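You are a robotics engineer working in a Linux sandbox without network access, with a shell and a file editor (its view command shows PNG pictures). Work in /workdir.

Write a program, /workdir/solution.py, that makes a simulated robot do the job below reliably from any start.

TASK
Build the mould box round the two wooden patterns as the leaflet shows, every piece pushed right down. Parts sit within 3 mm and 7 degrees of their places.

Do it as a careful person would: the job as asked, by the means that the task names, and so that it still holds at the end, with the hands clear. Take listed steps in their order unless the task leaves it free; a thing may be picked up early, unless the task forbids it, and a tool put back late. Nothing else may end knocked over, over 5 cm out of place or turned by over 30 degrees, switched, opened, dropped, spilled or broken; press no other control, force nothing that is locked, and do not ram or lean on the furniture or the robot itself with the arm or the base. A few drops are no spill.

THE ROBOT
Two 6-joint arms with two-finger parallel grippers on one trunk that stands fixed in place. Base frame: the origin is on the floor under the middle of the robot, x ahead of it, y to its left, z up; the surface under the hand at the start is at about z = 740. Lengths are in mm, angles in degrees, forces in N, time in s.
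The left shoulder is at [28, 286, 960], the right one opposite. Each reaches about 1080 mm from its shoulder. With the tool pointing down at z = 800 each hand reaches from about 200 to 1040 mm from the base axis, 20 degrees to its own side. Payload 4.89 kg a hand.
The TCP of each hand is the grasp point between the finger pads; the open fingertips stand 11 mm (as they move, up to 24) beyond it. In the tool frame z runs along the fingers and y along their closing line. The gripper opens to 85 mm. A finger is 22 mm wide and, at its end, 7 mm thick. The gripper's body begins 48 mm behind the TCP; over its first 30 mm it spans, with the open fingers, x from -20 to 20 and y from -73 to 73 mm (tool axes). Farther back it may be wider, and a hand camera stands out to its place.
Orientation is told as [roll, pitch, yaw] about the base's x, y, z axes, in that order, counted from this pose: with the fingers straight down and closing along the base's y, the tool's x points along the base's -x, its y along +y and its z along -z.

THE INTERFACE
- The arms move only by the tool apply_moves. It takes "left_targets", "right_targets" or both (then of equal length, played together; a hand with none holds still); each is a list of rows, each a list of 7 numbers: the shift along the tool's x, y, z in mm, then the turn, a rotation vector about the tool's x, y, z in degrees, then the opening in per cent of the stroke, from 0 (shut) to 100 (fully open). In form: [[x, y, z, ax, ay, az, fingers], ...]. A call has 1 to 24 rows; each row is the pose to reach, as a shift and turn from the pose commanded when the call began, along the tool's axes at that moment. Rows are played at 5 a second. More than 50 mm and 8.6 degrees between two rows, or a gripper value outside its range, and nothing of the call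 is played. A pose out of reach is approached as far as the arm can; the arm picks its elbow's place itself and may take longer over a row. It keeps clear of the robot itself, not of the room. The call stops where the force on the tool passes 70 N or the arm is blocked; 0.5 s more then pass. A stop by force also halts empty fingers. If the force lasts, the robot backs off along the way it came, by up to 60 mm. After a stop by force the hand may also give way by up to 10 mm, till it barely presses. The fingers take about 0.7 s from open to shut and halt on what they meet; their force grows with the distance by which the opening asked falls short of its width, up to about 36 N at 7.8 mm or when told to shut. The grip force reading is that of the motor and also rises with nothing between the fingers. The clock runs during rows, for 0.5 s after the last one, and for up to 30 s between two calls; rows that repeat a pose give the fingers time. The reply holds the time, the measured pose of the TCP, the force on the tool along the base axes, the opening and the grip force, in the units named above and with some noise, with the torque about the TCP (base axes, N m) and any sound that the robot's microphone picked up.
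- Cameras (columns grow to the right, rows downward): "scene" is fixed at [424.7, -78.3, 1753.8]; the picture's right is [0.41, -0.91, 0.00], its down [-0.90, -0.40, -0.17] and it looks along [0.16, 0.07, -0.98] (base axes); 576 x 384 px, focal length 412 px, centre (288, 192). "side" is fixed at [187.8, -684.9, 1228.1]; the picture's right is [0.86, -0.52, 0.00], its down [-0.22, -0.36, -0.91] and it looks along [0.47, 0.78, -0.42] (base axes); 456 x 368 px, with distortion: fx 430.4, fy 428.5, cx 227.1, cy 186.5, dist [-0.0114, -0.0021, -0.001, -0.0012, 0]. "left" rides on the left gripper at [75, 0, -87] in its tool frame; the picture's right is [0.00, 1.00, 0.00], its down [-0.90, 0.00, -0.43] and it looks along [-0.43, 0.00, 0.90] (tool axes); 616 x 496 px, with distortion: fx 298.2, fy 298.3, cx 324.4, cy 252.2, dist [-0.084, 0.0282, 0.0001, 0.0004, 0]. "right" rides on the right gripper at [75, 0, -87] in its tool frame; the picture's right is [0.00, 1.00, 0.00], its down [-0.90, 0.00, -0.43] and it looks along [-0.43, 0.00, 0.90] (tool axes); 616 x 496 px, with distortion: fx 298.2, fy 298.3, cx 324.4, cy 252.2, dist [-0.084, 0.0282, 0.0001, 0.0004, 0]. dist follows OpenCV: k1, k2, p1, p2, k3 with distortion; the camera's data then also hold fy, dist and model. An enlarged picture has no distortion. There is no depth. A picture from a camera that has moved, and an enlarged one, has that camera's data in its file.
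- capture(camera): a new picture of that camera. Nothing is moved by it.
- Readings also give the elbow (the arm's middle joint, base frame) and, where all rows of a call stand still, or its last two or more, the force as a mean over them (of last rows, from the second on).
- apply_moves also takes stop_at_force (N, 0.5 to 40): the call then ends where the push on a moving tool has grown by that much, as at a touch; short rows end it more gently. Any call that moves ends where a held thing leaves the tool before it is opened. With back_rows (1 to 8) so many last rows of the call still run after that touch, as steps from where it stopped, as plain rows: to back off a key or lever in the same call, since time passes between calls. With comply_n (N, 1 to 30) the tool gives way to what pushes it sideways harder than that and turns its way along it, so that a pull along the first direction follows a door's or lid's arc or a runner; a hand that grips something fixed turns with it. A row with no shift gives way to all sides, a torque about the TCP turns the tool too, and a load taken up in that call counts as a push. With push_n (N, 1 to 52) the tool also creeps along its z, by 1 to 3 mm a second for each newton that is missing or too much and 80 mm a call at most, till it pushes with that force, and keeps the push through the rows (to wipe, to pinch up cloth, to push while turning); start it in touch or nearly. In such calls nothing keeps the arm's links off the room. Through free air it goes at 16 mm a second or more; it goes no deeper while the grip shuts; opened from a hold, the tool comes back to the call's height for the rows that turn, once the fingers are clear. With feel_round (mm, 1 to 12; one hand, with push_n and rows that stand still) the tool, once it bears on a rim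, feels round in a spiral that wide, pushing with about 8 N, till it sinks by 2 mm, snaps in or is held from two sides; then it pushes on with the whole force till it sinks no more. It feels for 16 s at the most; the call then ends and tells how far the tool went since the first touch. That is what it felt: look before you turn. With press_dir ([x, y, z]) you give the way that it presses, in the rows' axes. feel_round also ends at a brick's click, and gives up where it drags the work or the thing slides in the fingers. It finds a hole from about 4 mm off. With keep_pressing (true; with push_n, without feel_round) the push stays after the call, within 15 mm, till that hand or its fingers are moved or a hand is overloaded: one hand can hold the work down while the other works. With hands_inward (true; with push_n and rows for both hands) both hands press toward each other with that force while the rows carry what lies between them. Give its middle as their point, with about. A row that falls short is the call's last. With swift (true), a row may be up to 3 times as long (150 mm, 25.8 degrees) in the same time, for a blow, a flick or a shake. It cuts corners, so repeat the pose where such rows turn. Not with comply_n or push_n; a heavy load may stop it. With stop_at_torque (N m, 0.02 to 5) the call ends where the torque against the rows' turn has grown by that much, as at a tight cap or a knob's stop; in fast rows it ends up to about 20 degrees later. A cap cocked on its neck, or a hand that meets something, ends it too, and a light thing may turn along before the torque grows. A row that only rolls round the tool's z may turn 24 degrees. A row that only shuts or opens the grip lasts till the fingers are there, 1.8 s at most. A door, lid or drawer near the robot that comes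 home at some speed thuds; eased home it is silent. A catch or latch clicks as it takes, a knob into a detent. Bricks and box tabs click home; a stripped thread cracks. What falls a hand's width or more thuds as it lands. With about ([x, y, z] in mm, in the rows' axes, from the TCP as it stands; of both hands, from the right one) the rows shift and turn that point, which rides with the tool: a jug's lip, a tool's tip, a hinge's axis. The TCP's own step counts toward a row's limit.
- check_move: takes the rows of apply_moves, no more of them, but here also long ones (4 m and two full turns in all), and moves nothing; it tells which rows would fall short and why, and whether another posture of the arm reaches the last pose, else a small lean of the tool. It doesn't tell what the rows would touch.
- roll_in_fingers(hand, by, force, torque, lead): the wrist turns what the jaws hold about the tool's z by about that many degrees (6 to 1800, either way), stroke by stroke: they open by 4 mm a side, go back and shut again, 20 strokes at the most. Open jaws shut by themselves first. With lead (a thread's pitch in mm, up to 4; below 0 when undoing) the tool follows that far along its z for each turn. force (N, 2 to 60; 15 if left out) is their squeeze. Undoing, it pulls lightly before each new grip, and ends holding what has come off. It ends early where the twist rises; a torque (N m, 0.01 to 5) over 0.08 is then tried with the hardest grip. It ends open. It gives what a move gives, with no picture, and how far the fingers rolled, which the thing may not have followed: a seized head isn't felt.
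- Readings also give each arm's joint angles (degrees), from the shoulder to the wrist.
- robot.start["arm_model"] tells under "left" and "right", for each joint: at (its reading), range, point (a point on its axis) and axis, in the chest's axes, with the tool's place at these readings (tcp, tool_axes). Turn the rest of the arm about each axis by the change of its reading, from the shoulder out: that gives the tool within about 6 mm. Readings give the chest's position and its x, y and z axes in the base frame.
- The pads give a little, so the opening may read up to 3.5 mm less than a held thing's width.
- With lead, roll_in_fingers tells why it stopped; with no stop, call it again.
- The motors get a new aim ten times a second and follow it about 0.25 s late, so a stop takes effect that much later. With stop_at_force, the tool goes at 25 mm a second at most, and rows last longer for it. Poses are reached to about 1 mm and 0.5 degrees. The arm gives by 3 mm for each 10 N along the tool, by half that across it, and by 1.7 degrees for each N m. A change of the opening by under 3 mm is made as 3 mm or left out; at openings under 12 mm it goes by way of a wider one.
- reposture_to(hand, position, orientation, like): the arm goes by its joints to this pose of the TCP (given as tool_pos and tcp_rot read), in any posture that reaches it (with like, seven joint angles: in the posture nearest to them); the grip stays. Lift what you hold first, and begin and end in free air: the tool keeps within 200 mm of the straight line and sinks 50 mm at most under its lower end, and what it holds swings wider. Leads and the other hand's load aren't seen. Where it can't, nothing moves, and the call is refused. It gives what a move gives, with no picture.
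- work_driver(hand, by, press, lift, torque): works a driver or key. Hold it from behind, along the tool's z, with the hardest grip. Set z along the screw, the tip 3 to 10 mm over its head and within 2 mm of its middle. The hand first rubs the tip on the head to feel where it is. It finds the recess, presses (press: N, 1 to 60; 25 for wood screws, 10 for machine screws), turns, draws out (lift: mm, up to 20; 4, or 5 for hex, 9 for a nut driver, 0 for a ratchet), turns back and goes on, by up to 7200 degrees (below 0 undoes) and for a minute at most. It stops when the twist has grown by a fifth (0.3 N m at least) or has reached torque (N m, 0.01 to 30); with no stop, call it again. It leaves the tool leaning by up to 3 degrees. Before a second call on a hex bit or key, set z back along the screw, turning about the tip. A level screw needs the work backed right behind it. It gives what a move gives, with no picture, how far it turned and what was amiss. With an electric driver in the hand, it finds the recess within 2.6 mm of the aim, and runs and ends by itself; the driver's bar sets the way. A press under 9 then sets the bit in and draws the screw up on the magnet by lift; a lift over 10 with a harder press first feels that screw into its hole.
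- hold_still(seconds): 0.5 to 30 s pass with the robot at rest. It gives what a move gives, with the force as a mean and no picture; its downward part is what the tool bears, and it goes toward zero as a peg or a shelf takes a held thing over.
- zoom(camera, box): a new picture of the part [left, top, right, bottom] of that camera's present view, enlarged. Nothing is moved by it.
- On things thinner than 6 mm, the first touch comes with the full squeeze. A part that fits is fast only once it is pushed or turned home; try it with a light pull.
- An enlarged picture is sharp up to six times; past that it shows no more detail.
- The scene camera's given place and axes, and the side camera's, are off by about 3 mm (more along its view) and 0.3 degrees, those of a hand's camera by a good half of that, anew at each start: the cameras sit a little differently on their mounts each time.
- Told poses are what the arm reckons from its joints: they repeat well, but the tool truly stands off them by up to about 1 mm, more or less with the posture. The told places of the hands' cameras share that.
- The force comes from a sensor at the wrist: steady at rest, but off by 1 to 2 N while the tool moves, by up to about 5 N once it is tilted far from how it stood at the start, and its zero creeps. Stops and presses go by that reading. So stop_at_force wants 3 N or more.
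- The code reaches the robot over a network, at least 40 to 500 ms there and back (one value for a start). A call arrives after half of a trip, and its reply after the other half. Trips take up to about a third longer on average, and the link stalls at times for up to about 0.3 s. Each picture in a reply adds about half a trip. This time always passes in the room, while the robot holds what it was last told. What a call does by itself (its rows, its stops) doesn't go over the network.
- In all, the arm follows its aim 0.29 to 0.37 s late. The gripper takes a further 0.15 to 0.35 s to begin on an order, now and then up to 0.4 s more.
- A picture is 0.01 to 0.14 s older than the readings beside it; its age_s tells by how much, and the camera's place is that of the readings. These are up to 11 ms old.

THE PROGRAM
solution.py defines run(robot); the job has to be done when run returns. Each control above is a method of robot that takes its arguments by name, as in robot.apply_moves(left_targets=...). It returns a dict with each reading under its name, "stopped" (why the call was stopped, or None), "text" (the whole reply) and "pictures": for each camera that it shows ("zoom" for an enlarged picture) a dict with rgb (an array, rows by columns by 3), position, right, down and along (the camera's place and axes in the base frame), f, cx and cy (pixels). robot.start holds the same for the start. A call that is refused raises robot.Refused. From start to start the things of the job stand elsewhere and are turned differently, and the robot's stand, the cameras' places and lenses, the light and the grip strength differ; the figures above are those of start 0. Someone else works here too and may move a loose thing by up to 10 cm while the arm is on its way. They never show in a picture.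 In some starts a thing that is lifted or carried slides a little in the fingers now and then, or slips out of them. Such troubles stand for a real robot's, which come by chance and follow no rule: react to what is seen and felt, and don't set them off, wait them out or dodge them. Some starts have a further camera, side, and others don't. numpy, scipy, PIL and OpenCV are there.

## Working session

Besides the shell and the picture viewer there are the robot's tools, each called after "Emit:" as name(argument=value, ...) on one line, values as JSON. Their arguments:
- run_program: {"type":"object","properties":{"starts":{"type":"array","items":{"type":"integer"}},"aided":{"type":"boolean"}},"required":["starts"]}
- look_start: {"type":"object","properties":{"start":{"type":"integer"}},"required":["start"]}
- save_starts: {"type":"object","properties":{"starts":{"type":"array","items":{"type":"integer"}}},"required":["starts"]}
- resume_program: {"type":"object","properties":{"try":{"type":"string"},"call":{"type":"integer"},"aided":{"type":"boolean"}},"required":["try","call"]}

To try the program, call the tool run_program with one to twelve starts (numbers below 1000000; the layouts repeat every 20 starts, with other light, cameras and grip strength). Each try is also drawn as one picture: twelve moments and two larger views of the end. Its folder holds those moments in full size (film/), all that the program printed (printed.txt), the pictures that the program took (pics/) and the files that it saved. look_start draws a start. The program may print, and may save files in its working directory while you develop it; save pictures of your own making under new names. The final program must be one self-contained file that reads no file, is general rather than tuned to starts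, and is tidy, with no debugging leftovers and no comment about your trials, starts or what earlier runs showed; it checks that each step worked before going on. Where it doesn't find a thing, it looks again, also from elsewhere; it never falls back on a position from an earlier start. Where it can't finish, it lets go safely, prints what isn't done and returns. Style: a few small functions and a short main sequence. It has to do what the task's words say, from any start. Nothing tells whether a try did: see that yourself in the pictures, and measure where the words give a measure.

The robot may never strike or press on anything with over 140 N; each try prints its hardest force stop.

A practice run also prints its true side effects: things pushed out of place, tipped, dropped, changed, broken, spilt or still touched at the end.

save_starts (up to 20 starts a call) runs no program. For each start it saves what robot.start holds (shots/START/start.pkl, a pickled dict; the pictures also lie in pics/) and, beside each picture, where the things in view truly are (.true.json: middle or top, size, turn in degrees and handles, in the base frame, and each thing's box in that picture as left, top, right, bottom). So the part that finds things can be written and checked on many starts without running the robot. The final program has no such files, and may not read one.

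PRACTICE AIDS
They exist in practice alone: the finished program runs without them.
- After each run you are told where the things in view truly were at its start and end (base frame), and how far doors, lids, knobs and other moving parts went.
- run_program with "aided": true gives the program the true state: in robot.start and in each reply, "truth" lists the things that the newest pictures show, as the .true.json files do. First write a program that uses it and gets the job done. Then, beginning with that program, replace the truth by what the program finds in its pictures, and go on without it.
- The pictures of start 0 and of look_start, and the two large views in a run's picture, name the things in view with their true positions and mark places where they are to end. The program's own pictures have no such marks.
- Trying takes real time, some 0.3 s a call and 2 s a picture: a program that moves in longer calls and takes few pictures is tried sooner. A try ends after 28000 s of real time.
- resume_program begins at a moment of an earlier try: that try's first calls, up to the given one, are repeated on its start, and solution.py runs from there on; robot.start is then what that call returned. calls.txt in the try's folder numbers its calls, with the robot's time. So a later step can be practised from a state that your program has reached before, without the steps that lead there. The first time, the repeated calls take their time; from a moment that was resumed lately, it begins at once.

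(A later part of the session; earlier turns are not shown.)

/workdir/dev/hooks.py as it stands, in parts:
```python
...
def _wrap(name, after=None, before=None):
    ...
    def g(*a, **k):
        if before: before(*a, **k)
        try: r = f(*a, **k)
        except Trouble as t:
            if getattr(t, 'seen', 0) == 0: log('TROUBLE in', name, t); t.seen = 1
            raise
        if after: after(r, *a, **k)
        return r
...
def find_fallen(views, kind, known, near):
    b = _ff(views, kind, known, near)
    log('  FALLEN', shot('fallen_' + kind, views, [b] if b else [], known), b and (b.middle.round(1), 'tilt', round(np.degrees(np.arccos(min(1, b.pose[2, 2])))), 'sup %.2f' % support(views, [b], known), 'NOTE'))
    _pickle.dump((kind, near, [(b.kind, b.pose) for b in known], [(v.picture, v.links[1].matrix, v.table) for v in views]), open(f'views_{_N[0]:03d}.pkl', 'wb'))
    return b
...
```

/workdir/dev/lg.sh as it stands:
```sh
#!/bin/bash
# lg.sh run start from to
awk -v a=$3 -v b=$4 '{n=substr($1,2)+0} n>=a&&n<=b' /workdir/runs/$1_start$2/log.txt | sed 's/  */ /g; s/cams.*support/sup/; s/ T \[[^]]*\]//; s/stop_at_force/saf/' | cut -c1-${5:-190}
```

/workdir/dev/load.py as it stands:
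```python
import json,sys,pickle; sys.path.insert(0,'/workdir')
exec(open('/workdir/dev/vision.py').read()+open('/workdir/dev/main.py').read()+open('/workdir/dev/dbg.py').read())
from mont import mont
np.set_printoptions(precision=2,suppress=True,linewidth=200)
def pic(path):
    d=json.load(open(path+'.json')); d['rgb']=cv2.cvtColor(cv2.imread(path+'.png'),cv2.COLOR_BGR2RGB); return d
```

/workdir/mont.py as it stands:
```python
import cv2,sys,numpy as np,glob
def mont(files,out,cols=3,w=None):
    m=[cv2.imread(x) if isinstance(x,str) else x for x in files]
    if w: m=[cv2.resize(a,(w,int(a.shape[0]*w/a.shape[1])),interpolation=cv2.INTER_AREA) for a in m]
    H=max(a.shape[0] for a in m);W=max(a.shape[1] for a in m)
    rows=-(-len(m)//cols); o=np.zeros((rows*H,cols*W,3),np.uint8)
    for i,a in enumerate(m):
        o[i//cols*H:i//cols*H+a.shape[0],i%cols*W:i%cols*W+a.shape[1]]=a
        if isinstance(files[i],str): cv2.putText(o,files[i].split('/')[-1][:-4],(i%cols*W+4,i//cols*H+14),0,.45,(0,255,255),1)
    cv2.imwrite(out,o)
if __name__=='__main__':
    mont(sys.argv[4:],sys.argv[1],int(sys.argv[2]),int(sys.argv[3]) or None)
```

View /tmp/a.jpg

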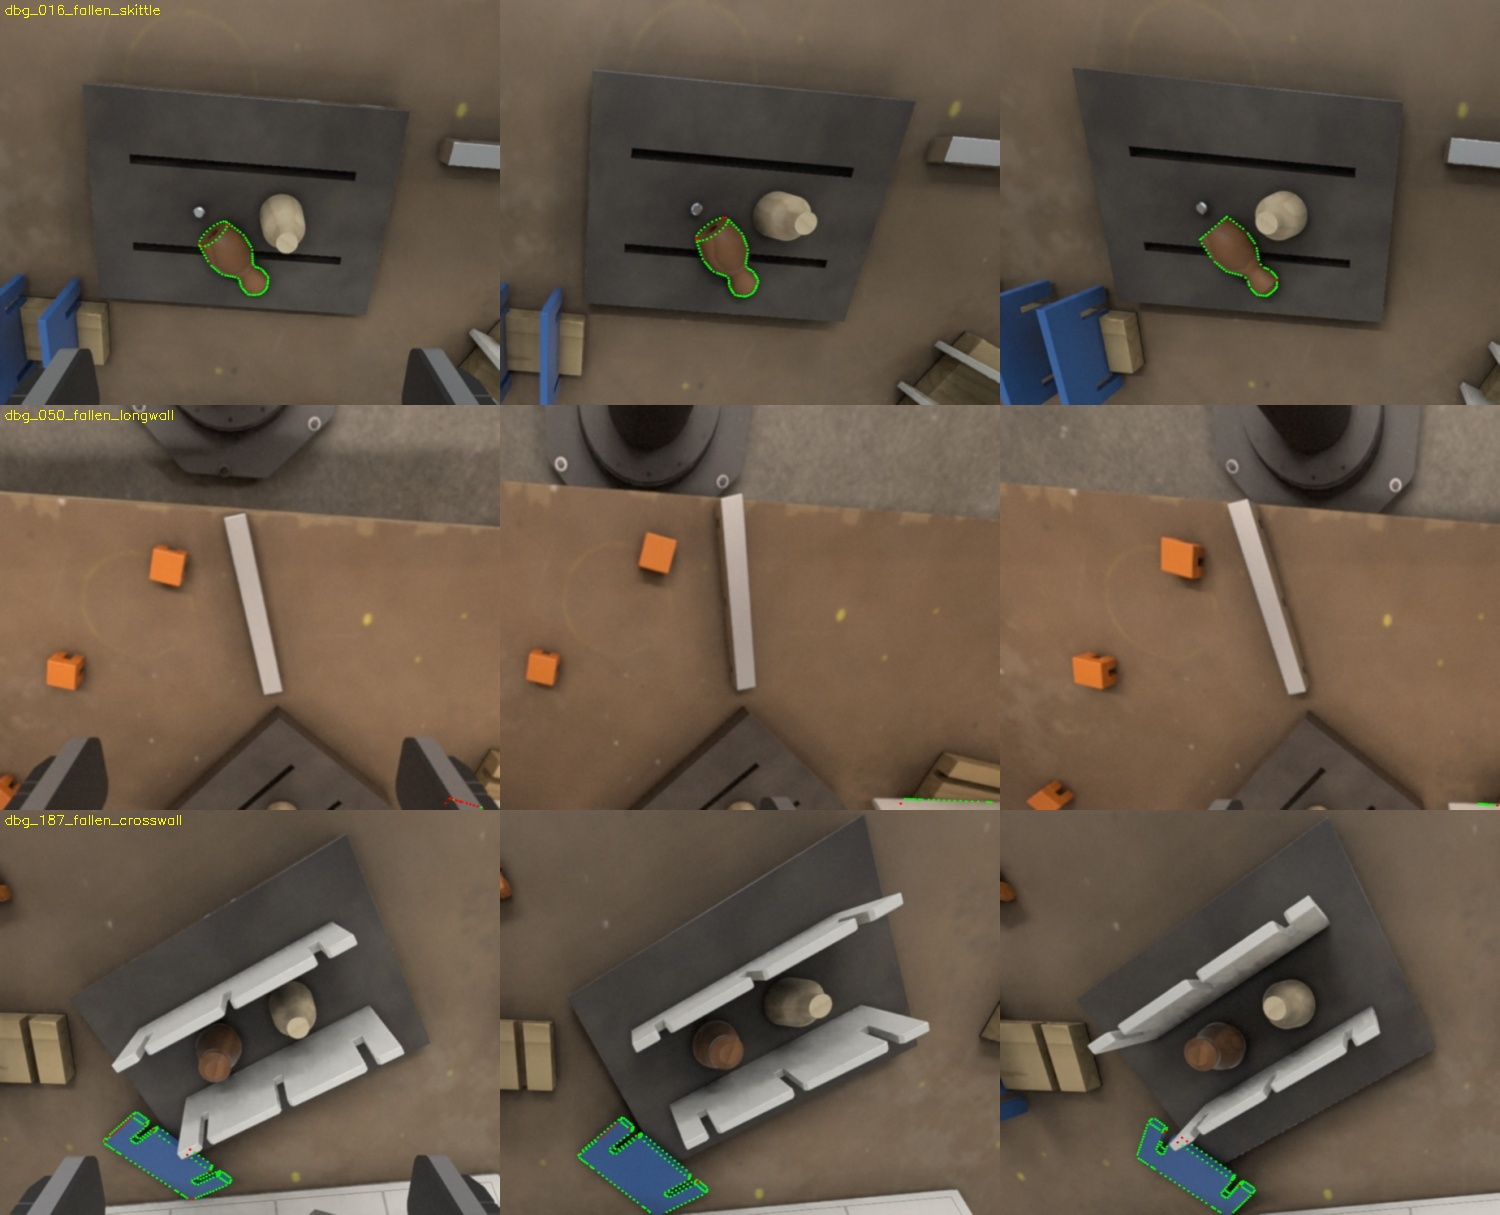

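```bash
cd /workdir && python3 dev/sum.py 024 | sed -n '151,400p' | sed "s/'size': \[[^]]*\], //; s/, 'foot_top_z.*|/ |/; s/, 'NOTE')//; s/array//; s/TROUBLE in/T/" | grep -v "in carry the .* is not in the fingers" | cut -c1-150 | awk '{k=$0; sub(/^ *\[[^]]*\]/,"",k); if (seen[k]++<2 || $1=="##") print}' | head -170
```

```text
     [650 1194s] FALLEN 125 (([ 803.4, -195.4, 751.4]), 'tilt', 1, 'sup 0.95' | lock
     [663 1215s] NOTE dropped at [772.75 4. 917.25] | lock
     [663 1215s] T carry the lock is not in the fingers | lock
     [668 1221s] NOTE truth [{'centre': [776.0, -17.0, 778.0], 'yaw': -88.0, 'tilt': 90 | lock
     [690 1240s] FALLEN 129 (([476.8, -68.2, 752.1]), 'tilt', 1, 'sup 0.90' | lock
## 024_start117 [441 707s] end feels  max off 0.72
     [6 6s] NOTE first [0] | 
     [22 23s] NOTE dropped at [353.2 172.4 949.4] | bottle
     [22 23s] T carry the bottle is not in the fingers | bottle
     [27 28s] NOTE truth [{'centre': [306.0, 133.0, 755.0], 'yaw': -4.0, 'tilt': 93 | bottle
     [72 186s] FALLEN 10 (([309.6, 132.4, 752.4]), 'tilt', 93, 'sup 0.94' | bottle
     [82 203s] -- hand_over NOTE | bottle
     [145 289s] NOTE dropped at [609.05 -53.1 948.35] | skittle
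     [145 289s] T carry the skittle is not in the fingers | skittle
     [153 297s] NOTE truth [{'centre': [602.0, -170.0, 755.0], 'yaw': -117.0, 'tilt': 98 | skittle
     [163 312s] FALLEN 25 (([ 601.2, -170.5, 754.2]), 'tilt', 97, 'sup 0.93' | skittle
     [173 329s] -- hand_over NOTE | skittle
     [184 345s skittle took dbg 27 sup 0.59
     [194 362s skittle dbg 28 hold [-0.89 -0.01 -3.92 -0.15 -1.58 -0.  ] sup [0.92 0.88 0.86 0.97]
     [230 414s] NOTE dropped at [640. 197.55 956.8 ] | long wall
     [230 414s] T carry the long wall is not in the fingers | long wall
     [235 420s] NOTE truth [{'centre': [642.0, 260.0, 785.0], 'yaw': -80.0, 'tilt': 0 | long wall
     [258 436s] FALLEN 42 (([593.8, 263.6, 785. ]), 'tilt', 0, 'sup 0.89' | long wall
     [315 522s] FALLEN 52 (([642.7, 258.5, 784.7]), 'tilt', 0, 'sup 0.92' | long wall
     [328 541s] NOTE dropped at [618.95 165.05 956.8 ] | long wall
     [328 541s] T carry the long wall is not in the fingers | long wall
     [333 547s] NOTE truth [{'centre': [632.0, 212.0, 801.0], 'yaw': -82.0, 'tilt': 0 | long wall
     [343 560s] FALLEN 55 (([635.7, 172.1, 842. ]), 'tilt', 90, 'sup 0.94' | long wall
     [350 571s] T pick the long wall is not in the fingers | long wall
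     [364 593s] FALLEN 58 (([635.4, 171.4, 842.7]), 'tilt', 89, 'sup 0.93' | long wall
     [371 606s] T pick the long wall is not in the fingers | long wall
     [386 625s] FALLEN 61 (([635.8, 172.2, 842.3]), 'tilt', 90, 'sup 0.93' | long wall
     [407 652s] FALLEN 64 (([636.1, 172.4, 842.2]), 'tilt', 90, 'sup 0.92' | long wall
     [429 683s] FALLEN 67 (([635.7, 172. , 843.4]), 'tilt', 90, 'sup 0.90' | long wall
     [436 697s] T add the long wall could not be put in | long wall
## 024_start118 [611 1098s] end feels crll max off 1.28
     [6 5s] NOTE first [1] | 
     [62 71s] NOTE dropped at [529.05 6.85 949.15] | skittle
     [62 71s] T carry the skittle is not in the fingers | skittle
     [68 77s] NOTE truth [{'centre': [448.0, 45.0, 781.0], 'yaw': 67.0, 'tilt': 98 | skittle
     [78 97s] FALLEN 17 (([448.9, 45.9, 780.7]), 'tilt', 98, 'sup 0.95' | skittle
     [88 117s] -- hand_over NOTE | skittle
     [100 134s skittle took dbg 19 sup 0.71
     [151 217s] NOTE dropped at [514.95 22.7 956.3 ] | long wall
     [158 224s] NOTE truth [{'centre': [527.0, 13.0, 800.0], 'yaw': -9.0, 'tilt': 33 | long wall
     [168 238s] FALLEN 36 (([526.3, 13.3, 800.9]), 'tilt', 33, 'sup 0.94' | long wall
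     [211 308s] FALLEN 44 (([601.6, 201.2, 807.8]), 'tilt', 170, 'sup 0.67' | long wall
     [218 320s long wall took dbg 45 sup 0.57
     [233 364s] FALLEN 47 (([599.5, 198. , 813.9]), 'tilt', 168, 'sup 0.65' | long wall
     [236 373s long wall took dbg 48 sup 0.45
     [236 373s] T pick the long wall is no longer there | long wall
     [273 484s] FALLEN 60 (([608. , 204.3, 785.9]), 'tilt', 0, 'sup 0.87' | long wall
     [286 503s] NOTE dropped at [572.85 108.7 956.95] | long wall
     [291 509s] NOTE truth [{'centre': [552.0, 124.0, 767.0], 'yaw': -59.0, 'tilt': 89 | long wall
     [301 525s] FALLEN 65 (([551.8, 124.6, 768.3]), 'tilt', 89, 'sup 0.92' | long wall
     [311 542s] -- hand_over NOTE | long wall
     [328 547s] T hand_over the long wall cannot be turned upright | long wall
     [329 548s] -- put_back NOTE | long wall
     [346 586s] FALLEN 70 (([552. , 124.1, 768.6]), 'tilt', 89, 'sup 0.90' | long wall
     [356 608s] -- hand_over NOTE | long wall
     [373 613s] T hand_over the long wall cannot be turned upright | long wall
     [439 743s] NOTE dropped at [ 546.7 -243.6 957.5] | cross wall
     [439 743s] T carry the cross wall is not in the fingers | cross wall
     [444 751s] NOTE truth [{'centre': [550.0, -275.0, 797.0], 'yaw': 30.0, 'tilt': 9 | cross wall
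     [466 782s] FALLEN 88 (([ 575.6, -354.6, 781.6]), 'tilt', 0, 'sup 0.92' | cross wall
     [609 1091s] T locate_fallen no cross wall was found | cross wall
## 024_start119 [755 1666s] end feels  max off 1.39
     [6 8s] NOTE first [0] | 
     [22 25s] NOTE dropped at [572.05 244.9 948.95] | bottle
     [22 25s] T carry the bottle is not in the fingers | bottle
     [27 29s] NOTE truth [{'centre': [572.0, 248.0, 770.0], 'yaw': 9.0, 'tilt': 0 | bottle
     [83 203s] FALLEN 11 (([571.6, 248.5, 769.9]), 'tilt', 0, 'sup 0.96' | bottle
     [135 266s] NOTE dropped at [647.6 233.95 949.25] | skittle
     [140 271s] NOTE truth [{'centre': [666.0, 385.0, 754.0], 'yaw': -17.0, 'tilt': 99 | skittle
     [217 575s] FALLEN 28 (([666.1, 386.4, 755.6]), 'tilt', 99, 'sup 0.87' | skittle
     [234 613s skittle took dbg 30 sup 0.4
     [234 613s] T hand_over the skittle is no longer there | skittle
     [239 625s] -- put_back NOTE | skittle
     [323 885s] FALLEN 38 (([664.1, 387.1, 755.7]), 'tilt', 98, 'sup 0.91' | skittle
     [340 925s skittle took dbg 40 sup 0.44
     [340 925s] T hand_over the skittle is no longer there | skittle
     [359 967s skittle took dbg 41 sup 0.44
     [365 981s] -- put_back NOTE | skittle
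     [450 1187s] FALLEN 49 (([665. , 385.6, 756. ]), 'tilt', 99, 'sup 0.90' | skittle
     [467 1219s skittle took dbg 51 sup 0.41
     [539 1325s] NOTE dropped at [731.85 188. 956.95] | long wall
     [544 1330s] NOTE truth [{'centre': [714.0, 225.0, 759.0], 'yaw': -39.0, 'tilt': 76 | long wall
     [554 1337s] FALLEN 68 (([713. , 223.4, 759.8]), 'tilt', 76, 'sup 0.98' | long wall
     [595 1404s long wall insert again, off 1.39
     [600 1414s long wall insert again, off 1.32
     [624 1455s] FALLEN 80 (([ 904.7, -147.5, 835.1]), 'tilt', 91, 'sup 0.86' | long wall
     [634 1461s long wall took dbg 81 sup 0.0
     [634 1461s] T pick the long wall is out of reach | long wall
     [660 1513s] FALLEN 88 (([794.3, 327.3, 785.9]), 'tilt', 2, 'sup 0.86' | long wall
     [673 1536s] NOTE dropped at [745.4 101. 957. ] | long wall
     [678 1542s] NOTE truth [{'centre': [665.0, 154.0, 755.0], 'yaw': -11.0, 'tilt': 103 | long wall
     [688 1551s] FALLEN 93 (([665.5, 153.6, 754.9]), 'tilt', 103, 'sup 0.93' | long wall
     [728 1625s long wall insert again, off 8.03
     [733 1638s long wall insert again, off 7.89
     [741 1657s] T push_home the right hand fell short | long wall
     [746 1661s] T withdraw the right hand fell short | long wall
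     [749 1663s] T withdraw the right hand fell short | long wall
     [752 1665s] T add the long wall could not be put in | long wall
## 024_start120 [391 763s] end feels skle max off 0.83
     [24 27s] NOTE dropped at [531.35 186.7 948.75] | bottle
     [29 32s] NOTE truth [{'centre': [472.0, 264.0, 755.0], 'yaw': 172.0, 'tilt': 93 | bottle
     [86 157s] FALLEN 13 (([474.7, 264.9, 749.7]), 'tilt', 93, 'sup 0.90' | bottle
     [96 179s] -- hand_over NOTE | bottle
     [155 267s] NOTE dropped at [571.8 217.5 949. ] | skittle
     [160 272s] NOTE truth [{'centre': [520.0, 311.0, 755.0], 'yaw': 172.0, 'tilt': 98 | skittle
     [216 417s] FALLEN 29 (([520.7, 312.8, 753.4]), 'tilt', 97, 'sup 0.93' | skittle
     [237 456s skittle took dbg 31 sup 0.67
     [285 579s] NOTE dropped at [693.35 195.8 956.4 ] | long wall
     [290 589s] NOTE truth [{'centre': [691.0, 234.0, 801.0], 'yaw': -65.0, 'tilt': 12 | long wall
     [300 600s] FALLEN 45 (([691.5, 235. , 798.8]), 'tilt', 12, 'sup 0.93' | long wall
     [306 611s] T pick the fingers met something by the long wall | long wall
     [320 632s] FALLEN 49 (([685.4, 234.4, 840.8]), 'tilt', 90, 'sup 0.67' | long wall
     [327 647s long wall took dbg 50 sup 0.66
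     [341 665s] FALLEN 53 (([689.7, 233.8, 798.3]), 'tilt', 15, 'sup 0.91' | long wall
     [347 676s] T pick the fingers met something by the long wall | long wall
     [361 707s] FALLEN 57 (([689.5, 233.7, 798. ]), 'tilt', 15, 'sup 0.92' | long wall
     [381 744s] FALLEN 61 (([689.6, 233.7, 798.2]), 'tilt', 16, 'sup 0.94' | long wall
## 024_start121 [343 558s] end feels loll max off 1.07
     [6 7s] NOTE first [2] | 
     [100 140s] NOTE dropped at [519.05 139.5 957.15] | long wall
     [105 145s] NOTE truth [{'centre': [522.0, 149.0, 803.0], 'yaw': -68.0, 'tilt': 2 | long wall
     [115 162s] FALLEN 30 (([520.1, 149.5, 805. ]), 'tilt', 2, 'sup 0.91' | long wall
     [139 207s long wall insert again, off 8.26
     [144 219s long wall insert again, off 8.73
     [168 256s] FALLEN 40 (([ 709.8, -121.2, 821.5]), 'tilt', 10, 'sup 0.75' | long wall
     [171 263s long wall took dbg 41 sup 0.2
     [171 263s] T pick the long wall is no longer there | long wall
     [197 297s] FALLEN 45 (([543.8, 245. , 785.8]), 'tilt', 0, 'sup 0.88' | long wall
     [210 320s] NOTE dropped at [538.95 62.85 957.45] | long wall
     [215 326s] NOTE truth [{'centre': [566.0, 80.0, 805.0], 'yaw': -14.0, 'tilt': 0 | long wall
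     [225 343s] FALLEN 49 (([566. , 79.8, 805.9]), 'tilt', 0, 'sup 0.95' | long wall
     [278 448s] NOTE dropped at [500.35 -54.9 956.95] | cross wall
     [278 448s] T carry the cross wall is not in the fingers | cross wall
     [283 453s] NOTE truth [{'centre': [512.0, -76.0, 762.0], 'yaw': 5.0, 'tilt': 54 | cross wall
     [293 464s] FALLEN 68 (([512.1, -75.5, 763.4]), 'tilt', 55, 'sup 0.99' | cross wall
     [293 466s] T pick the cross wall is out of reach | cross wall
     [305 487s] FALLEN 72 (([512.2, -75.4, 763.2]), 'tilt', 54, 'sup 0.99' | cross wall
     [305 489s] T pick the cross wall is out of reach | cross wall
     [317 513s] FALLEN 76 (([512. , -75.6, 762.6]), 'tilt', 55, 'sup 0.99' | cross wall
     [329 532s] FALLEN 80 (([512.1, -75.7, 763.1]), 'tilt', 54, 'sup 0.99' | cross wall
     [341 550s] FALLEN 84 (([512. , -75.6, 763.3]), 'tilt', 54, 'sup 0.98' | cross wall
     [341 551s] T add the cross wall could not be put in | cross wall
## 024_start122 [510 1008s] end feels  max off 1.11
     [6 8s] NOTE first [1] | 
     [71 89s] NOTE dropped at [486.4 34.95 947.5 ] | skittle
     [76 94s] NOTE truth [{'centre': [449.0, 93.0, 796.0], 'yaw': -97.0, 'tilt': 0 | skittle
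     [86 112s] FALLEN 15 (([448. , 93.6, 796. ]), 'tilt', 0, 'sup 0.88' | skittle
     [142 205s] NOTE dropped at [490.6 212.2 957. ] | long wall
     [147 211s] NOTE truth [{'centre': [478.0, 249.0, 782.0], 'yaw': -69.0, 'tilt': 42 | long wall
     [157 225s] FALLEN 33 (([478.1, 250.1, 781.3]), 'tilt', 43, 'sup 0.96' | long wall
     [213 357s] FALLEN 45 (([636.6, 64.1, 836.6]), 'tilt', 123, 'sup 0.66' | long wall
     [217 371s long wall took dbg 46 sup 0.16
     [253 470s] FALLEN 56 (([413.6, 340.4, 784.9]), 'tilt', 6, 'sup 0.91' | long wall
     [266 498s] NOTE dropped at [451.3 68.2 957. ] | long wall
     [271 506s] NOTE truth [{'centre': [452.0, 70.0, 803.0], 'yaw': -93.0, 'tilt': 4 | long wall
     [281 520s] FALLEN 61 (([451.8, 70.4, 803.4]), 'tilt', 5, 'sup 0.92' | long wall
     [298 566s long wall insert again, off 7.24
     [303 581s long wall insert again, off 7.29
     [312 608s long wall dbg 67 hold [ 0.79  0.07  3.78  0.09 -2.31  0.07] sup [0.97 0.98 0.91 0.99]
     [312 608s] T push_home the long wall is not right down | long wall
     [328 631s] FALLEN 71 (([451.1, 68.6, 799.7]), 'tilt', 3, 'sup 0.96' | long wall
     [340 656s long wall insert again, off 7.32
     [345 673s long wall insert again, off 7.33
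     [350 688s long wall insert again, off 7.24
     [360 714s long wall dbg 77 hold [ 0.79  0.05  3.78  0.16 -2.3   0.07] sup [0.97 0.98 0.92 1.  ]
```

```bash
cd /workdir && for d in runs/009_* runs/019_* runs/020_* runs/021_* runs/022_* runs/023_* runs/024_*; do n=$(grep -c "left the tool\|leaves the tool\|has left\|slipped" $d/log.txt 2>/dev/null); [ "$n" != 0 ] && grep -H "left the tool\|leaves the tool\|has left\|slipped" $d/log.txt 2>/dev/null| sed 's/  */ /g' | cut -c1-200; done; grep -h -o "STOP .*" runs/02[1-4]*/log.txt | cut -c1-70 | sort | uniq -c | sort -rn | head -20
```

```text
runs/019_start16/log.txt:[229 389s] r 5 [570.5, -35.8, 949.7] [0.1, -0.3, 68.3] F [0.4, 0.9, -0.5] T [-0.14, 0.05, 0.0] gap 0.0 STOP row 5 (right hand): the held thing left the tool {'heard': 'thud'}
runs/019_start9/log.txt:[75 102s] l 4 [534.3, 291.8, 950.4] [-0.1, -0.1, -69.3] F [-0.4, -0.6, 0.0] T [0.1, -0.04, -0.02] gap 0.0 STOP row 4 (left hand): the held thing left the tool 
runs/019_start9/log.txt:[243 409s] l 5 [352.3, 106.6, 949.6] [0.2, 0.2, -104.0] F [-0.3, 0.6, 0.0] T [-0.06, -0.01, -0.01] gap 0.0 STOP row 5 (left hand): the held thing left the tool {'heard': 'thud'
runs/021_start20/log.txt:[130 191s] l 6 [702.5, 290.0, 957.9] [-0.1, 0.5, -60.7] F [-0.3, -0.3, -0.7] T [0.03, -0.03, 0.01] gap 0.0 STOP row 6 (left hand): the held thing left the tool {'heard': 'thud
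runs/021_start20/log.txt:[153 227s] l 6 [692.0, 308.2, 936.1] [-0.1, -0.1, -60.3] F [0.5, 0.0, -0.5] T [-0.01, 0.08, 0.02] gap 0.0 STOP row 5 (left hand): the held thing left the tool 
runs/021_start21/log.txt:[243 468s] r 6 [413.0, -211.3, 948.0] [0.1, -0.3, -27.8] F [-0.3, -0.7, 0.0] T [0.08, -0.07, -0.01] gap 0.0 STOP row 5 (right hand): the held thing left the tool 
runs/021_start26/log.txt:[445 708s] r 13 [702.5, -152.3, 916.6] [-0.2, -0.3, -6.8] F [-0.4, 0.6, 0.3] T [-0.08, -0.05, 0.01] gap 0.0 STOP row 7 (right hand): the held thing left the tool {'heard': 'th
runs/021_start28/log.txt:[298 527s] l 6 [390.9, 9.1, 875.2] [-0.2, 0.0, 59.8] F [-0.2, 0.3, -0.3] T [-0.04, -0.03, -0.01] gap 0.0 STOP row 4 (left hand): the held thing left the tool 
runs/022_start102/log.txt:[21 24s] l 13 [487.2, 94.9, 949.4] [-0.1, 0.2, -33.5] F [-0.3, 0.5, -0.6] T [-0.07, -0.05, 0.02] gap 0.0 STOP row 13 (left hand): the held thing left the tool 
runs/022_start102/log.txt:[150 213s] l 6 [415.9, 341.7, 957.4] [0.0, 0.1, -69.4] F [-0.4, -0.1, -0.9] T [0.01, -0.04, 0.01] gap 0.0 STOP row 6 (left hand): the held thing left the tool {'heard': 'thud
runs/022_start104/log.txt:[32 28s] l 16 [511.9, 102.2, 949.6] [-0.4, 12.0, -17.1] F [-1.0, -1.7, 1.2] T [0.19, -0.16, -0.09] gap 0.0 STOP row 16 (left hand): the held thing left the tool {'heard': 'th
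runs/024_start116/log.txt:[445 796s] r 17 [777.5, -34.2, 915.8] [-0.5, 0.1, 20.6] F [-0.5, -0.5, 0.6] T [0.12, -0.06, -0.03] gap 0.0 STOP row 12 (right hand): the held thing left the tool {'heard': 't
runs/024_start122/log.txt:[425 874s] r 2 {'stop_at_force': 25} [414.0, -167.8, 843.3] [0.0, -0.1, -1.5] F [0.1, 0.8, 0.0] T [-0.12, 0.02, -0.01] gap 0.0 STOP row 2 (right hand): the held thing left th
runs/024_start123/log.txt:[65 94s] l 3 [558.9, 97.3, 948.1] [1.6, 0.7, -26.8] F [0.2, 0.0, 0.1] T [0.0, 0.03, -0.02] gap 0.0 STOP row 3 (left hand): the held thing left the tool {'heard': 'thud'}
runs/024_start123/log.txt:[212 352s] l 2 {'stop_at_force': 25} [561.7, 292.5, 800.1] [0.6, -0.5, -103.7] F [0.2, 0.1, -0.5] T [-0.02, 0.03, -0.03] gap 67.5 STOP row 2 (left hand): the held thing left 
     65 STOP row 5 (right hand): force 
     46 STOP row 5 (left hand): force 
     33 STOP row 6 (left hand): force 
     23 STOP row 1 (right hand): it sank and bears again, or is held from two 
     21 STOP row 7 (left hand): force 
     20 STOP row 17 (right hand): force 
     13 STOP row 7 (right hand): force 
     13 STOP row 6 (right hand): force 
     10 STOP row 2 (right hand): force 
      9 STOP row 3 (left hand): force 
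      7 STOP row 4 (left hand): force 
      7 STOP row 16 (right hand): force 
      6 STOP row 18 (right hand): force 
      5 STOP row 16 (left hand): force 
      4 STOP row 9 (right hand): force 
      4 STOP row 8 (left hand): force 
      4 STOP row 4 (right hand): force 
      4 STOP row 1 (left hand): it sank and bears again, or is held from two s
      4 STOP row 1 (left hand): force 
      3 STOP row 24 (right hand): force 
```

```bash
cd /workdir && dev/lg.sh 024 119 718 755 210; python3 mont.py /tmp/a.jpg 1 1500 runs/024_start117/dbg_055*.jpg runs/024_start120/dbg_045*.jpg runs/024_start115/dbg_040*.jpg
```

```text
[719 1605s] measure 96 off 122.02 base [720.06 21.02 739.89 -0.01 0. -1.11] hold [ 0.46 -0.09 0.23 0.12 0.23 -0.1 ] part-seat [ 1.02 -0.68 121.69 0.04 0.23 0.05] sup [0.95 0.9 0.9 0.96]
[720 1607s] r 3 [728.9, -11.3, 955.0] [0.0, 23.9, -1.0] F [0.4, -1.7, 0.0] gap 5.9 
[721 1613s] r 6 {'saf': 10} [729.0, -11.7, 845.4] [0.0, 23.9, -1.0] F [0.7, -1.3, 0.6] gap 5.9 
[721 1613s] -- push_home 
[723 1615s] measure 97 off 12.62 base [720.1 20.8 739.73 0.01 -0.02 -1.13] hold [-0.3 -0.08 -0.4 -0.04 0.23 -0.09] part-seat [-0.34 0.59 12.41 -0.06 0.15 0.04] sup [0.96 0.96 0.9 0.98]
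[723 1615s] insert home [729.13 -12.37 833.01 0.06 23.75 -1.02]
[724 1616s] r 1 {'saf': 20} [729.3, -12.4, 844.1] [0.2, 23.5, -0.9] F [0.7, -1.4, 0.2] gap 5.9 
[725 1619s] r 6 {'saf': 12} [728.0, -12.3, 838.4] [0.1, 23.2, -1.0] F [-0.7, -1.6, 0.3] gap 5.9 STOP row 6 (right hand): force 
[726 1624s] r 7 {'saf': 28} [727.2, -11.8, 836.7] [-0.2, 23.8, -1.1] F [-4.0, -1.3, 1.5] gap 5.9 STOP row 7 (right hand): force 
[728 1625s] measure 98 off 8.03 base [720.27 21.05 739.87 0.07 -0. -1.07] hold [ 2.78 -0.13 0.12 -0.08 -2.58 -0.15] part-seat [ 0.85 -0.06 4.13 -0.34 -2.78 -0.1 ] sup [0.98 0.96 0.95 0.97]
[728 1625s] insert home [729.96 -12.2 832.16 0.18 26.58 -0.84]
[729 1629s] r 1 {'saf': 20} [729.0, -11.9, 838.1] [0.1, 26.2, -1.0] F [-9.6, -3.0, 8.3] gap 5.9 
[730 1632s] r 4 {'saf': 12} [728.1, -12.0, 836.1] [0.1, 26.6, -1.0] F [-7.5, -2.9, 1.5] gap 5.9 STOP row 4 (right hand): force 
[731 1636s] r 7 {'saf': 34} [728.3, -12.0, 835.9] [0.2, 26.9, -1.0] F [-6.9, -2.7, 2.5] gap 5.9 STOP row 7 (right hand): force 
[733 1638s] measure 99 off 7.89 base [720.35 21.16 739.8 0.07 -0.02 -1.07] hold [ 5.64 -0.12 0.49 -0.25 -5.63 -0.09] part-seat [ 0.72 0.13 4.09 -0.14 -2.72 -0.11] sup [0.97 0.96 0.93 0.97]
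[733 1638s] insert home [731.07 -12.34 831.35 0.37 29.61 -0.8 ]
[734 1641s] r 1 {'saf': 20} [730.8, -12.5, 837.4] [0.4, 29.0, -0.7] F [-11.5, -2.8, 8.6] gap 5.9 
[735 1645s] r 4 {'saf': 12} [730.2, -12.2, 835.4] [0.1, 29.6, -0.8] F [-5.3, -3.2, 0.8] gap 5.9 STOP row 4 (right hand): force 
[736 1650s] r 9 {'saf': 40} [730.3, -12.3, 835.1] [0.3, 29.9, -0.7] F [-4.5, -3.2, 3.9] gap 5.9 STOP row 9 (right hand): force 
[738 1652s] measure 100 off 8.09 base [720.9 21.07 739.73 0.05 -0.03 -0.92] hold [ 8.22 -0.11 1.11 -0.33 -8.71 -0.13] part-seat [ 0.87 0.02 4.21 -0.12 -2.78 -0.05] sup [0.97 0.89 0.94 0.98]
[739 1655s] r 2 [730.3, -12.4, 835.1] [0.2, 29.9, -0.7] F [0.8, -2.0, 0.4] gap 12.0 
[740 1656s] r 3 {'saf': 20} [749.0, -13.9, 863.5] [0.8, 28.7, -0.6] F [1.1, -1.3, -0.2] gap 12.0 {'right hand out of reach, approached as far as the arm can': 'row 2 (row 2: joint 3 at its end (1 is at the shou
[741 1657s] r 2 {'saf': 20} [748.2, -14.3, 864.2] [0.7, 28.8, -0.6] F [0.8, -1.1, 0.1] gap 12.0 {'right hand out of reach, approached as far as the arm can': 'row 1 (row 1: joint 3 at its end (1 is at the shoul
[741 1657s] TROUBLE in push_home the right hand fell short
[741 1657s] -- withdraw 
[742 1657s] l 2 [534.2, 172.2, 1002.0] [0.2, -20.1, -45.2] F [0.8, 0.0, -0.3] gap 85.1 
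[743 1659s] l 12 [450.6, 599.6, 1069.5] [-0.1, 0.0, -0.1] F [1.1, -0.4, 0.2] gap 85.1 
[744 1660s] r 2 [748.1, -14.3, 864.3] [0.8, 28.7, -0.6] F [0.5, -1.3, 0.2] gap 18.8 
[745 1660s] r 3 {'saf': 20} [749.2, -14.8, 868.0] [0.8, 28.6, -0.6] F [0.8, -1.6, 0.5] gap 18.8 {'right hand out of reach, approached as far as the arm can': 'row 1 (row 1: joint 3 at its end (1 is at the shoul
[746 1661s] r 2 {'saf': 20} [749.2, -15.9, 870.9] [0.9, 28.5, -0.6] F [1.1, -1.7, 0.0] gap 18.8 {'right hand out of reach, approached as far as the arm can': 'row 1 (row 1: joint 3 at its end (1 is at the shoul
[746 1661s] TROUBLE in withdraw the right hand fell short
[746 1661s] -- withdraw 
[747 1662s] r 2 [749.5, -15.8, 870.8] [0.9, 28.5, -0.6] F [1.0, -1.7, 0.1] gap 24.9 
[748 1662s] r 2 {'saf': 20} [751.0, -16.4, 874.1] [1.1, 28.1, -0.5] F [0.9, -1.4, 0.0] gap 24.9 {'right hand out of reach, approached as far as the arm can': 'row 1 (row 1: joint 3 at its end (1 is at the shoul
[749 1663s] r 2 {'saf': 20} [751.5, -17.3, 877.2] [1.2, 28.0, -0.5] F [0.7, -1.6, 0.0] gap 24.9 {'right hand out of reach, approached as far as the arm can': 'row 1 (row 1: joint 3 at its end (1 is at the shoul
[749 1663s] TROUBLE in withdraw the right hand fell short
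[749 1663s] -- withdraw 
[750 1663s] r 2 [751.5, -17.3, 877.3] [1.2, 28.0, -0.5] F [0.5, -1.6, -0.1] gap 30.8 
[751 1664s] r 3 {'saf': 20} [751.5, -18.1, 880.7] [1.2, 27.9, -0.5] F [0.7, -1.2, 0.0] gap 30.8 {'right hand out of reach, approached as far as the arm can': 'row 1 (row 1: joint 3 at its end (1 is at the shoul
[752 1665s] r 2 {'saf': 20} [752.9, -18.3, 884.0] [1.5, 27.5, -0.3] F [0.8, -1.5, 0.1] gap 30.8 {'right hand out of reach, approached as far as the arm can': 'row 1 (row 1: joint 3 at its end (1 is at the shoul
[752 1665s] TROUBLE in withdraw the right hand fell short
[752 1665s] TROUBLE in add the long wall could not be put in
[752 1665s] -- withdraw 
[753 1665s] r 2 [752.9, -18.3, 884.0] [1.5, 27.5, -0.3] F [0.7, -1.7, -0.2] gap 36.7 
[754 1666s] r 3 {'saf': 20} [753.3, -19.2, 887.2] [1.5, 27.4, -0.4] F [0.9, -1.3, -0.1] gap 36.7 {'right hand out of reach, approached as far as the arm can': 'row 1 (row 1: joint 3 at its end (1 is at the shou
[755 1666s] r 2 {'saf': 20} [753.4, -20.1, 890.2] [1.5, 27.4, -0.9] F [0.8, -1.4, 0.0] gap 36.7 {'right hand out of reach, approached as far as the arm can': 'row 1 (row 1: joint 3 at its end (1 is at the shoul
[755 1666s] TROUBLE in withdraw the right hand fell short
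[755 1666s] end
```

View /tmp/a.jpg

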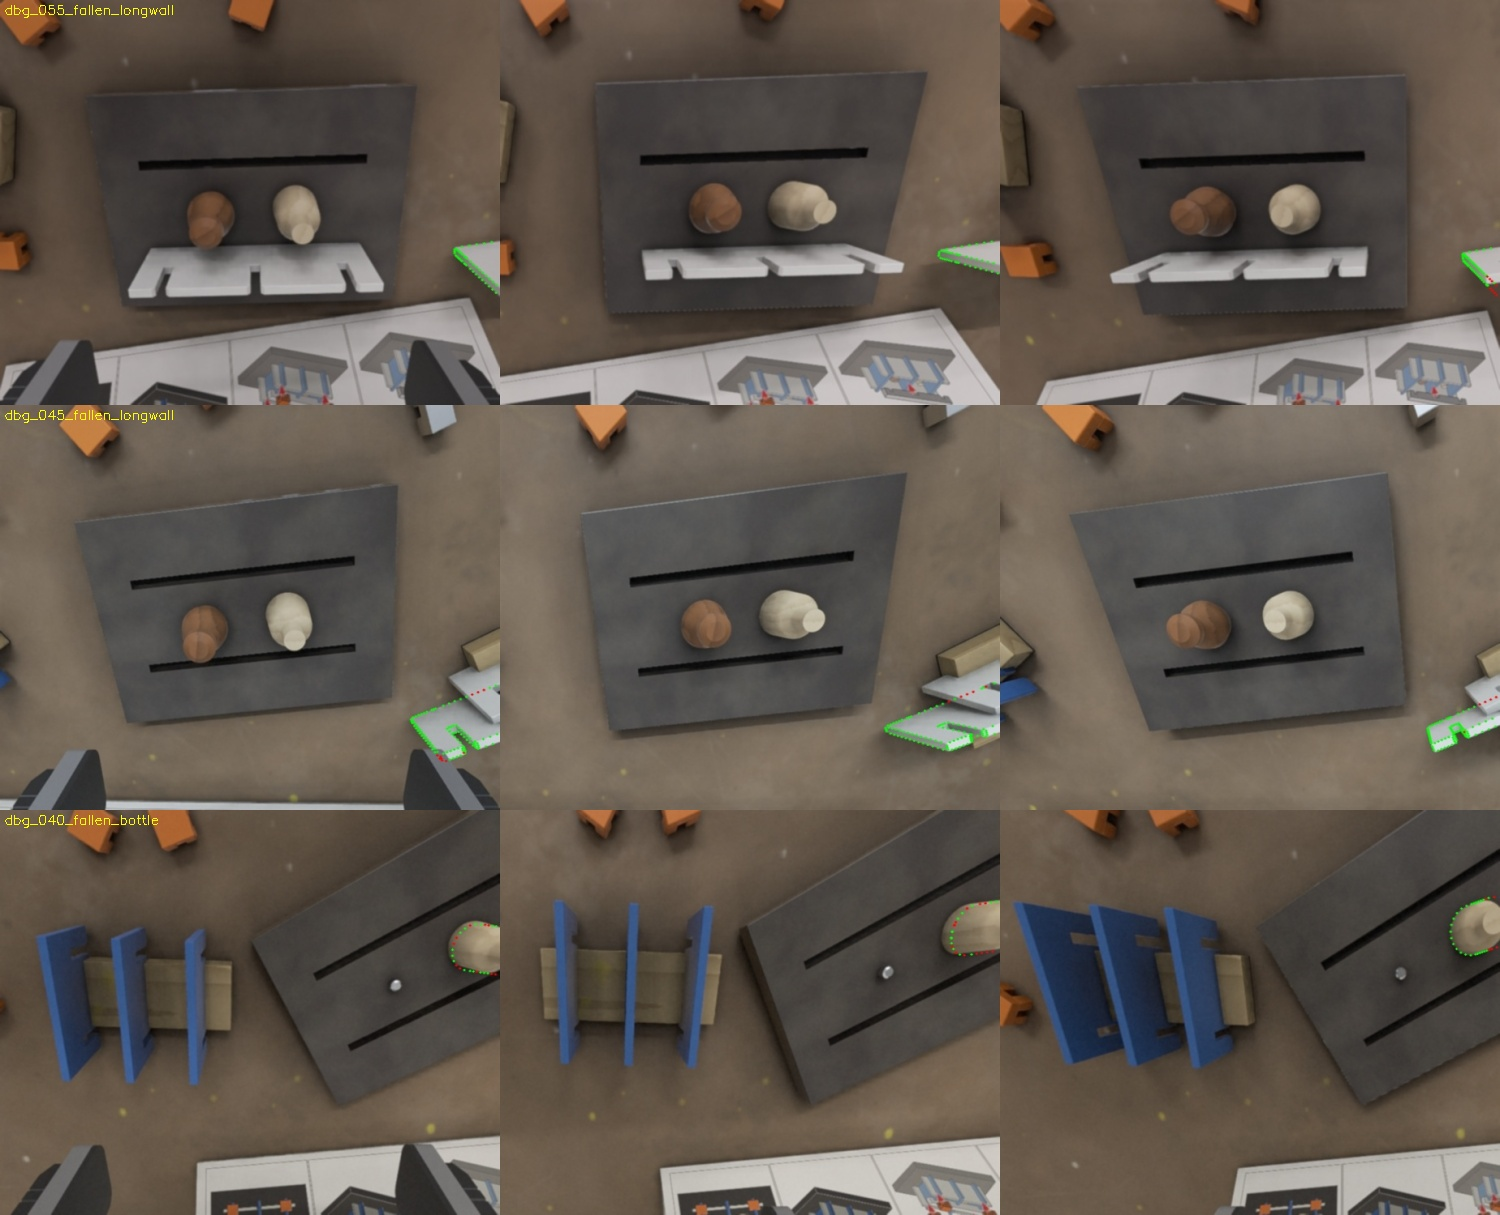

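```bash
cd /workdir && dev/lg.sh 024 115 38 62 160 | grep -v "^\S* \S* [lr] "; dev/lg.sh 024 113 29 50 160 | grep -v "^\S* \S* [lr] "; ls runs/024_start115/dbg_00*fallen* runs/024_start113/dbg_00*fallen*; python3 mont.py /tmp/a.jpg 1 1500 $(ls runs/024_start115/dbg_00*fallen* | head -1) $(ls runs/024_start113/dbg_00*fallen* | head -1) runs/024_start119/dbg_030*.jpg; cat dev/t_fall.py; ls falls | wc -l
```

```text
[38 44s] NOTE truth [{'centre': [594.0, 10.0, 796.0], 'size': [32.0, 31.0, 60.0], 'yaw': 8.0, 'tilt': 0, 'foot_top_z': [766.0, 826.0]}]
[39 45s] -- pick 
[39 45s] -- locate_fallen 
[49 51s] found bottle [601.73 14.42 740.13 -0. -0.01 -26.28] support 0.57 7
[49 51s] refined [601.94 15.94 764.83] tilt 4 sup 0.00
[49 56s] refined [593.25 11.17 796.24] tilt 0 sup 0.00
[49 58s] refined [595.16 10.55 765.28] tilt 176 sup 0.00
[49 62s] refined [591.75 12.4 765.33] tilt 175 sup 0.00
[49 64s] refined [593.25 11.16 796.25] tilt 0 sup 0.00
[49 64s] FALLEN 8 None
[61 88s] refined [572.24 12.34 774.1 ] tilt 114 sup 0.00
[61 100s] refined [575.76 10.2 816.01] tilt 123 sup 0.69
[61 107s] refined [575.44 -0.63 858.83] tilt 96 sup 0.08
[61 115s] refined [574.91 14.85 763.08] tilt 119 sup 0.00
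[61 115s] FALLEN 9 (array([575.8, 10.2, 816. ]), 'tilt', 123, 'sup 0.69', 'NOTE')
[61 116s] take left [551.42 17. 832.19 126.58 25.21 91.94] []
[29 37s] NOTE truth [{'centre': [463.0, 94.0, 796.0], 'size': [32.0, 31.0, 60.0], 'yaw': -77.0, 'tilt': 0, 'foot_top_z': [766.0, 826.0]}]
[30 38s] -- pick 
[30 38s] -- locate_fallen 
[39 45s] found bottle [464.17 101.57 740.09 0.02 0.02 52.74] support 0.49 7
[39 46s] refined [463.98 99.16 770.71] tilt 4 sup 0.00
[39 58s] refined [461.21 95.48 765.84] tilt 176 sup 0.00
[39 69s] refined [417.89 88.11 870.37] tilt 68 sup 0.00
[39 86s] refined [461.78 95.41 765.79] tilt 177 sup 0.00
[39 95s] refined [462.83 90.86 763.32] tilt 173 sup 0.00
[39 99s] refined [688.94 128.53 877.42] tilt 101 sup 0.00
[39 101s] refined [690.51 140.2 877.77] tilt 40 sup 0.00
[39 104s] refined [688.77 111.3 872.18] tilt 89 sup 0.00
[39 106s] refined [683.17 116.97 876.82] tilt 167 sup 0.00
[39 108s] refined [695.05 120.23 865.44] tilt 73 sup 0.00
[39 111s] refined [685.88 98.73 873.3 ] tilt 101 sup 0.00
[39 113s] refined [696.11 89.99 877.4 ] tilt 13 sup 0.00
[39 117s] refined [708.69 53.47 860.21] tilt 34 sup 0.00
[39 118s] refined [389.48 4.29 828.38] tilt 97 sup 0.00
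[39 120s] refined [386.75 19.07 787.74] tilt 113 sup 0.00
[39 122s] refined [390.99 25.28 774.91] tilt 134 sup 0.00
[39 125s] refined [400.34 5.01 799.68] tilt 158 sup 0.00
[39 129s] refined [691.5 224.53 870.46] tilt 65 sup 0.00
[39 132s] refined [698.25 169.31 872.94] tilt 86 sup 0.00
[39 135s] refined [695.99 147.8 875.96] tilt 76 sup 0.00
[39 137s] refined [688.85 151.54 876.11] tilt 47 sup 0.00
[39 140s] refined [ 637.52 -141.62 878.45] tilt 3 sup 0.00
[39 142s] refined [ 613.02 -145.02 876.67] tilt 59 sup 0.00
[39 146s] refined [ 599.43 -141.42 832.23] tilt 91 sup 0.00
[39 150s] refined [ 608.94 -141.64 867.13] tilt 93 sup 0.00
[39 151s] FALLEN 8 None
runs/024_start113/dbg_008_fallen_bottle.jpg
runs/024_start115/dbg_008_fallen_bottle.jpg
runs/024_start115/dbg_009_fallen_bottle.jpg
exec(open('/workdir/dev/load.py').read())
import glob,time
for f in sorted(glob.glob('falls/%s*.pkl'%(sys.argv[1] if len(sys.argv)>1 else ''))):
    d=pickle.load(open(f,'rb'))
    views=[View(p,Link(e),table=t) for p,e,t,s,tool in d['views']]
    known=[Body(k,p) for k,p in d['box']]; t=d['new'][0]; kind=d['kind']; t0=time.time()
    b=find_fallen(views,kind,known,known[0].middle)
    print(f[6:12],kind,b and ('sup %.2f'%support(views,[b],known),'err',(b.middle-t['centre']).round(1),'tilt',round(np.degrees(np.arccos(b.pose[2,2]))),t['tilt'],len(grips(b))),'%.1fs'%(time.time()-t0),flush=True)
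24
```

View /tmp/a.jpg

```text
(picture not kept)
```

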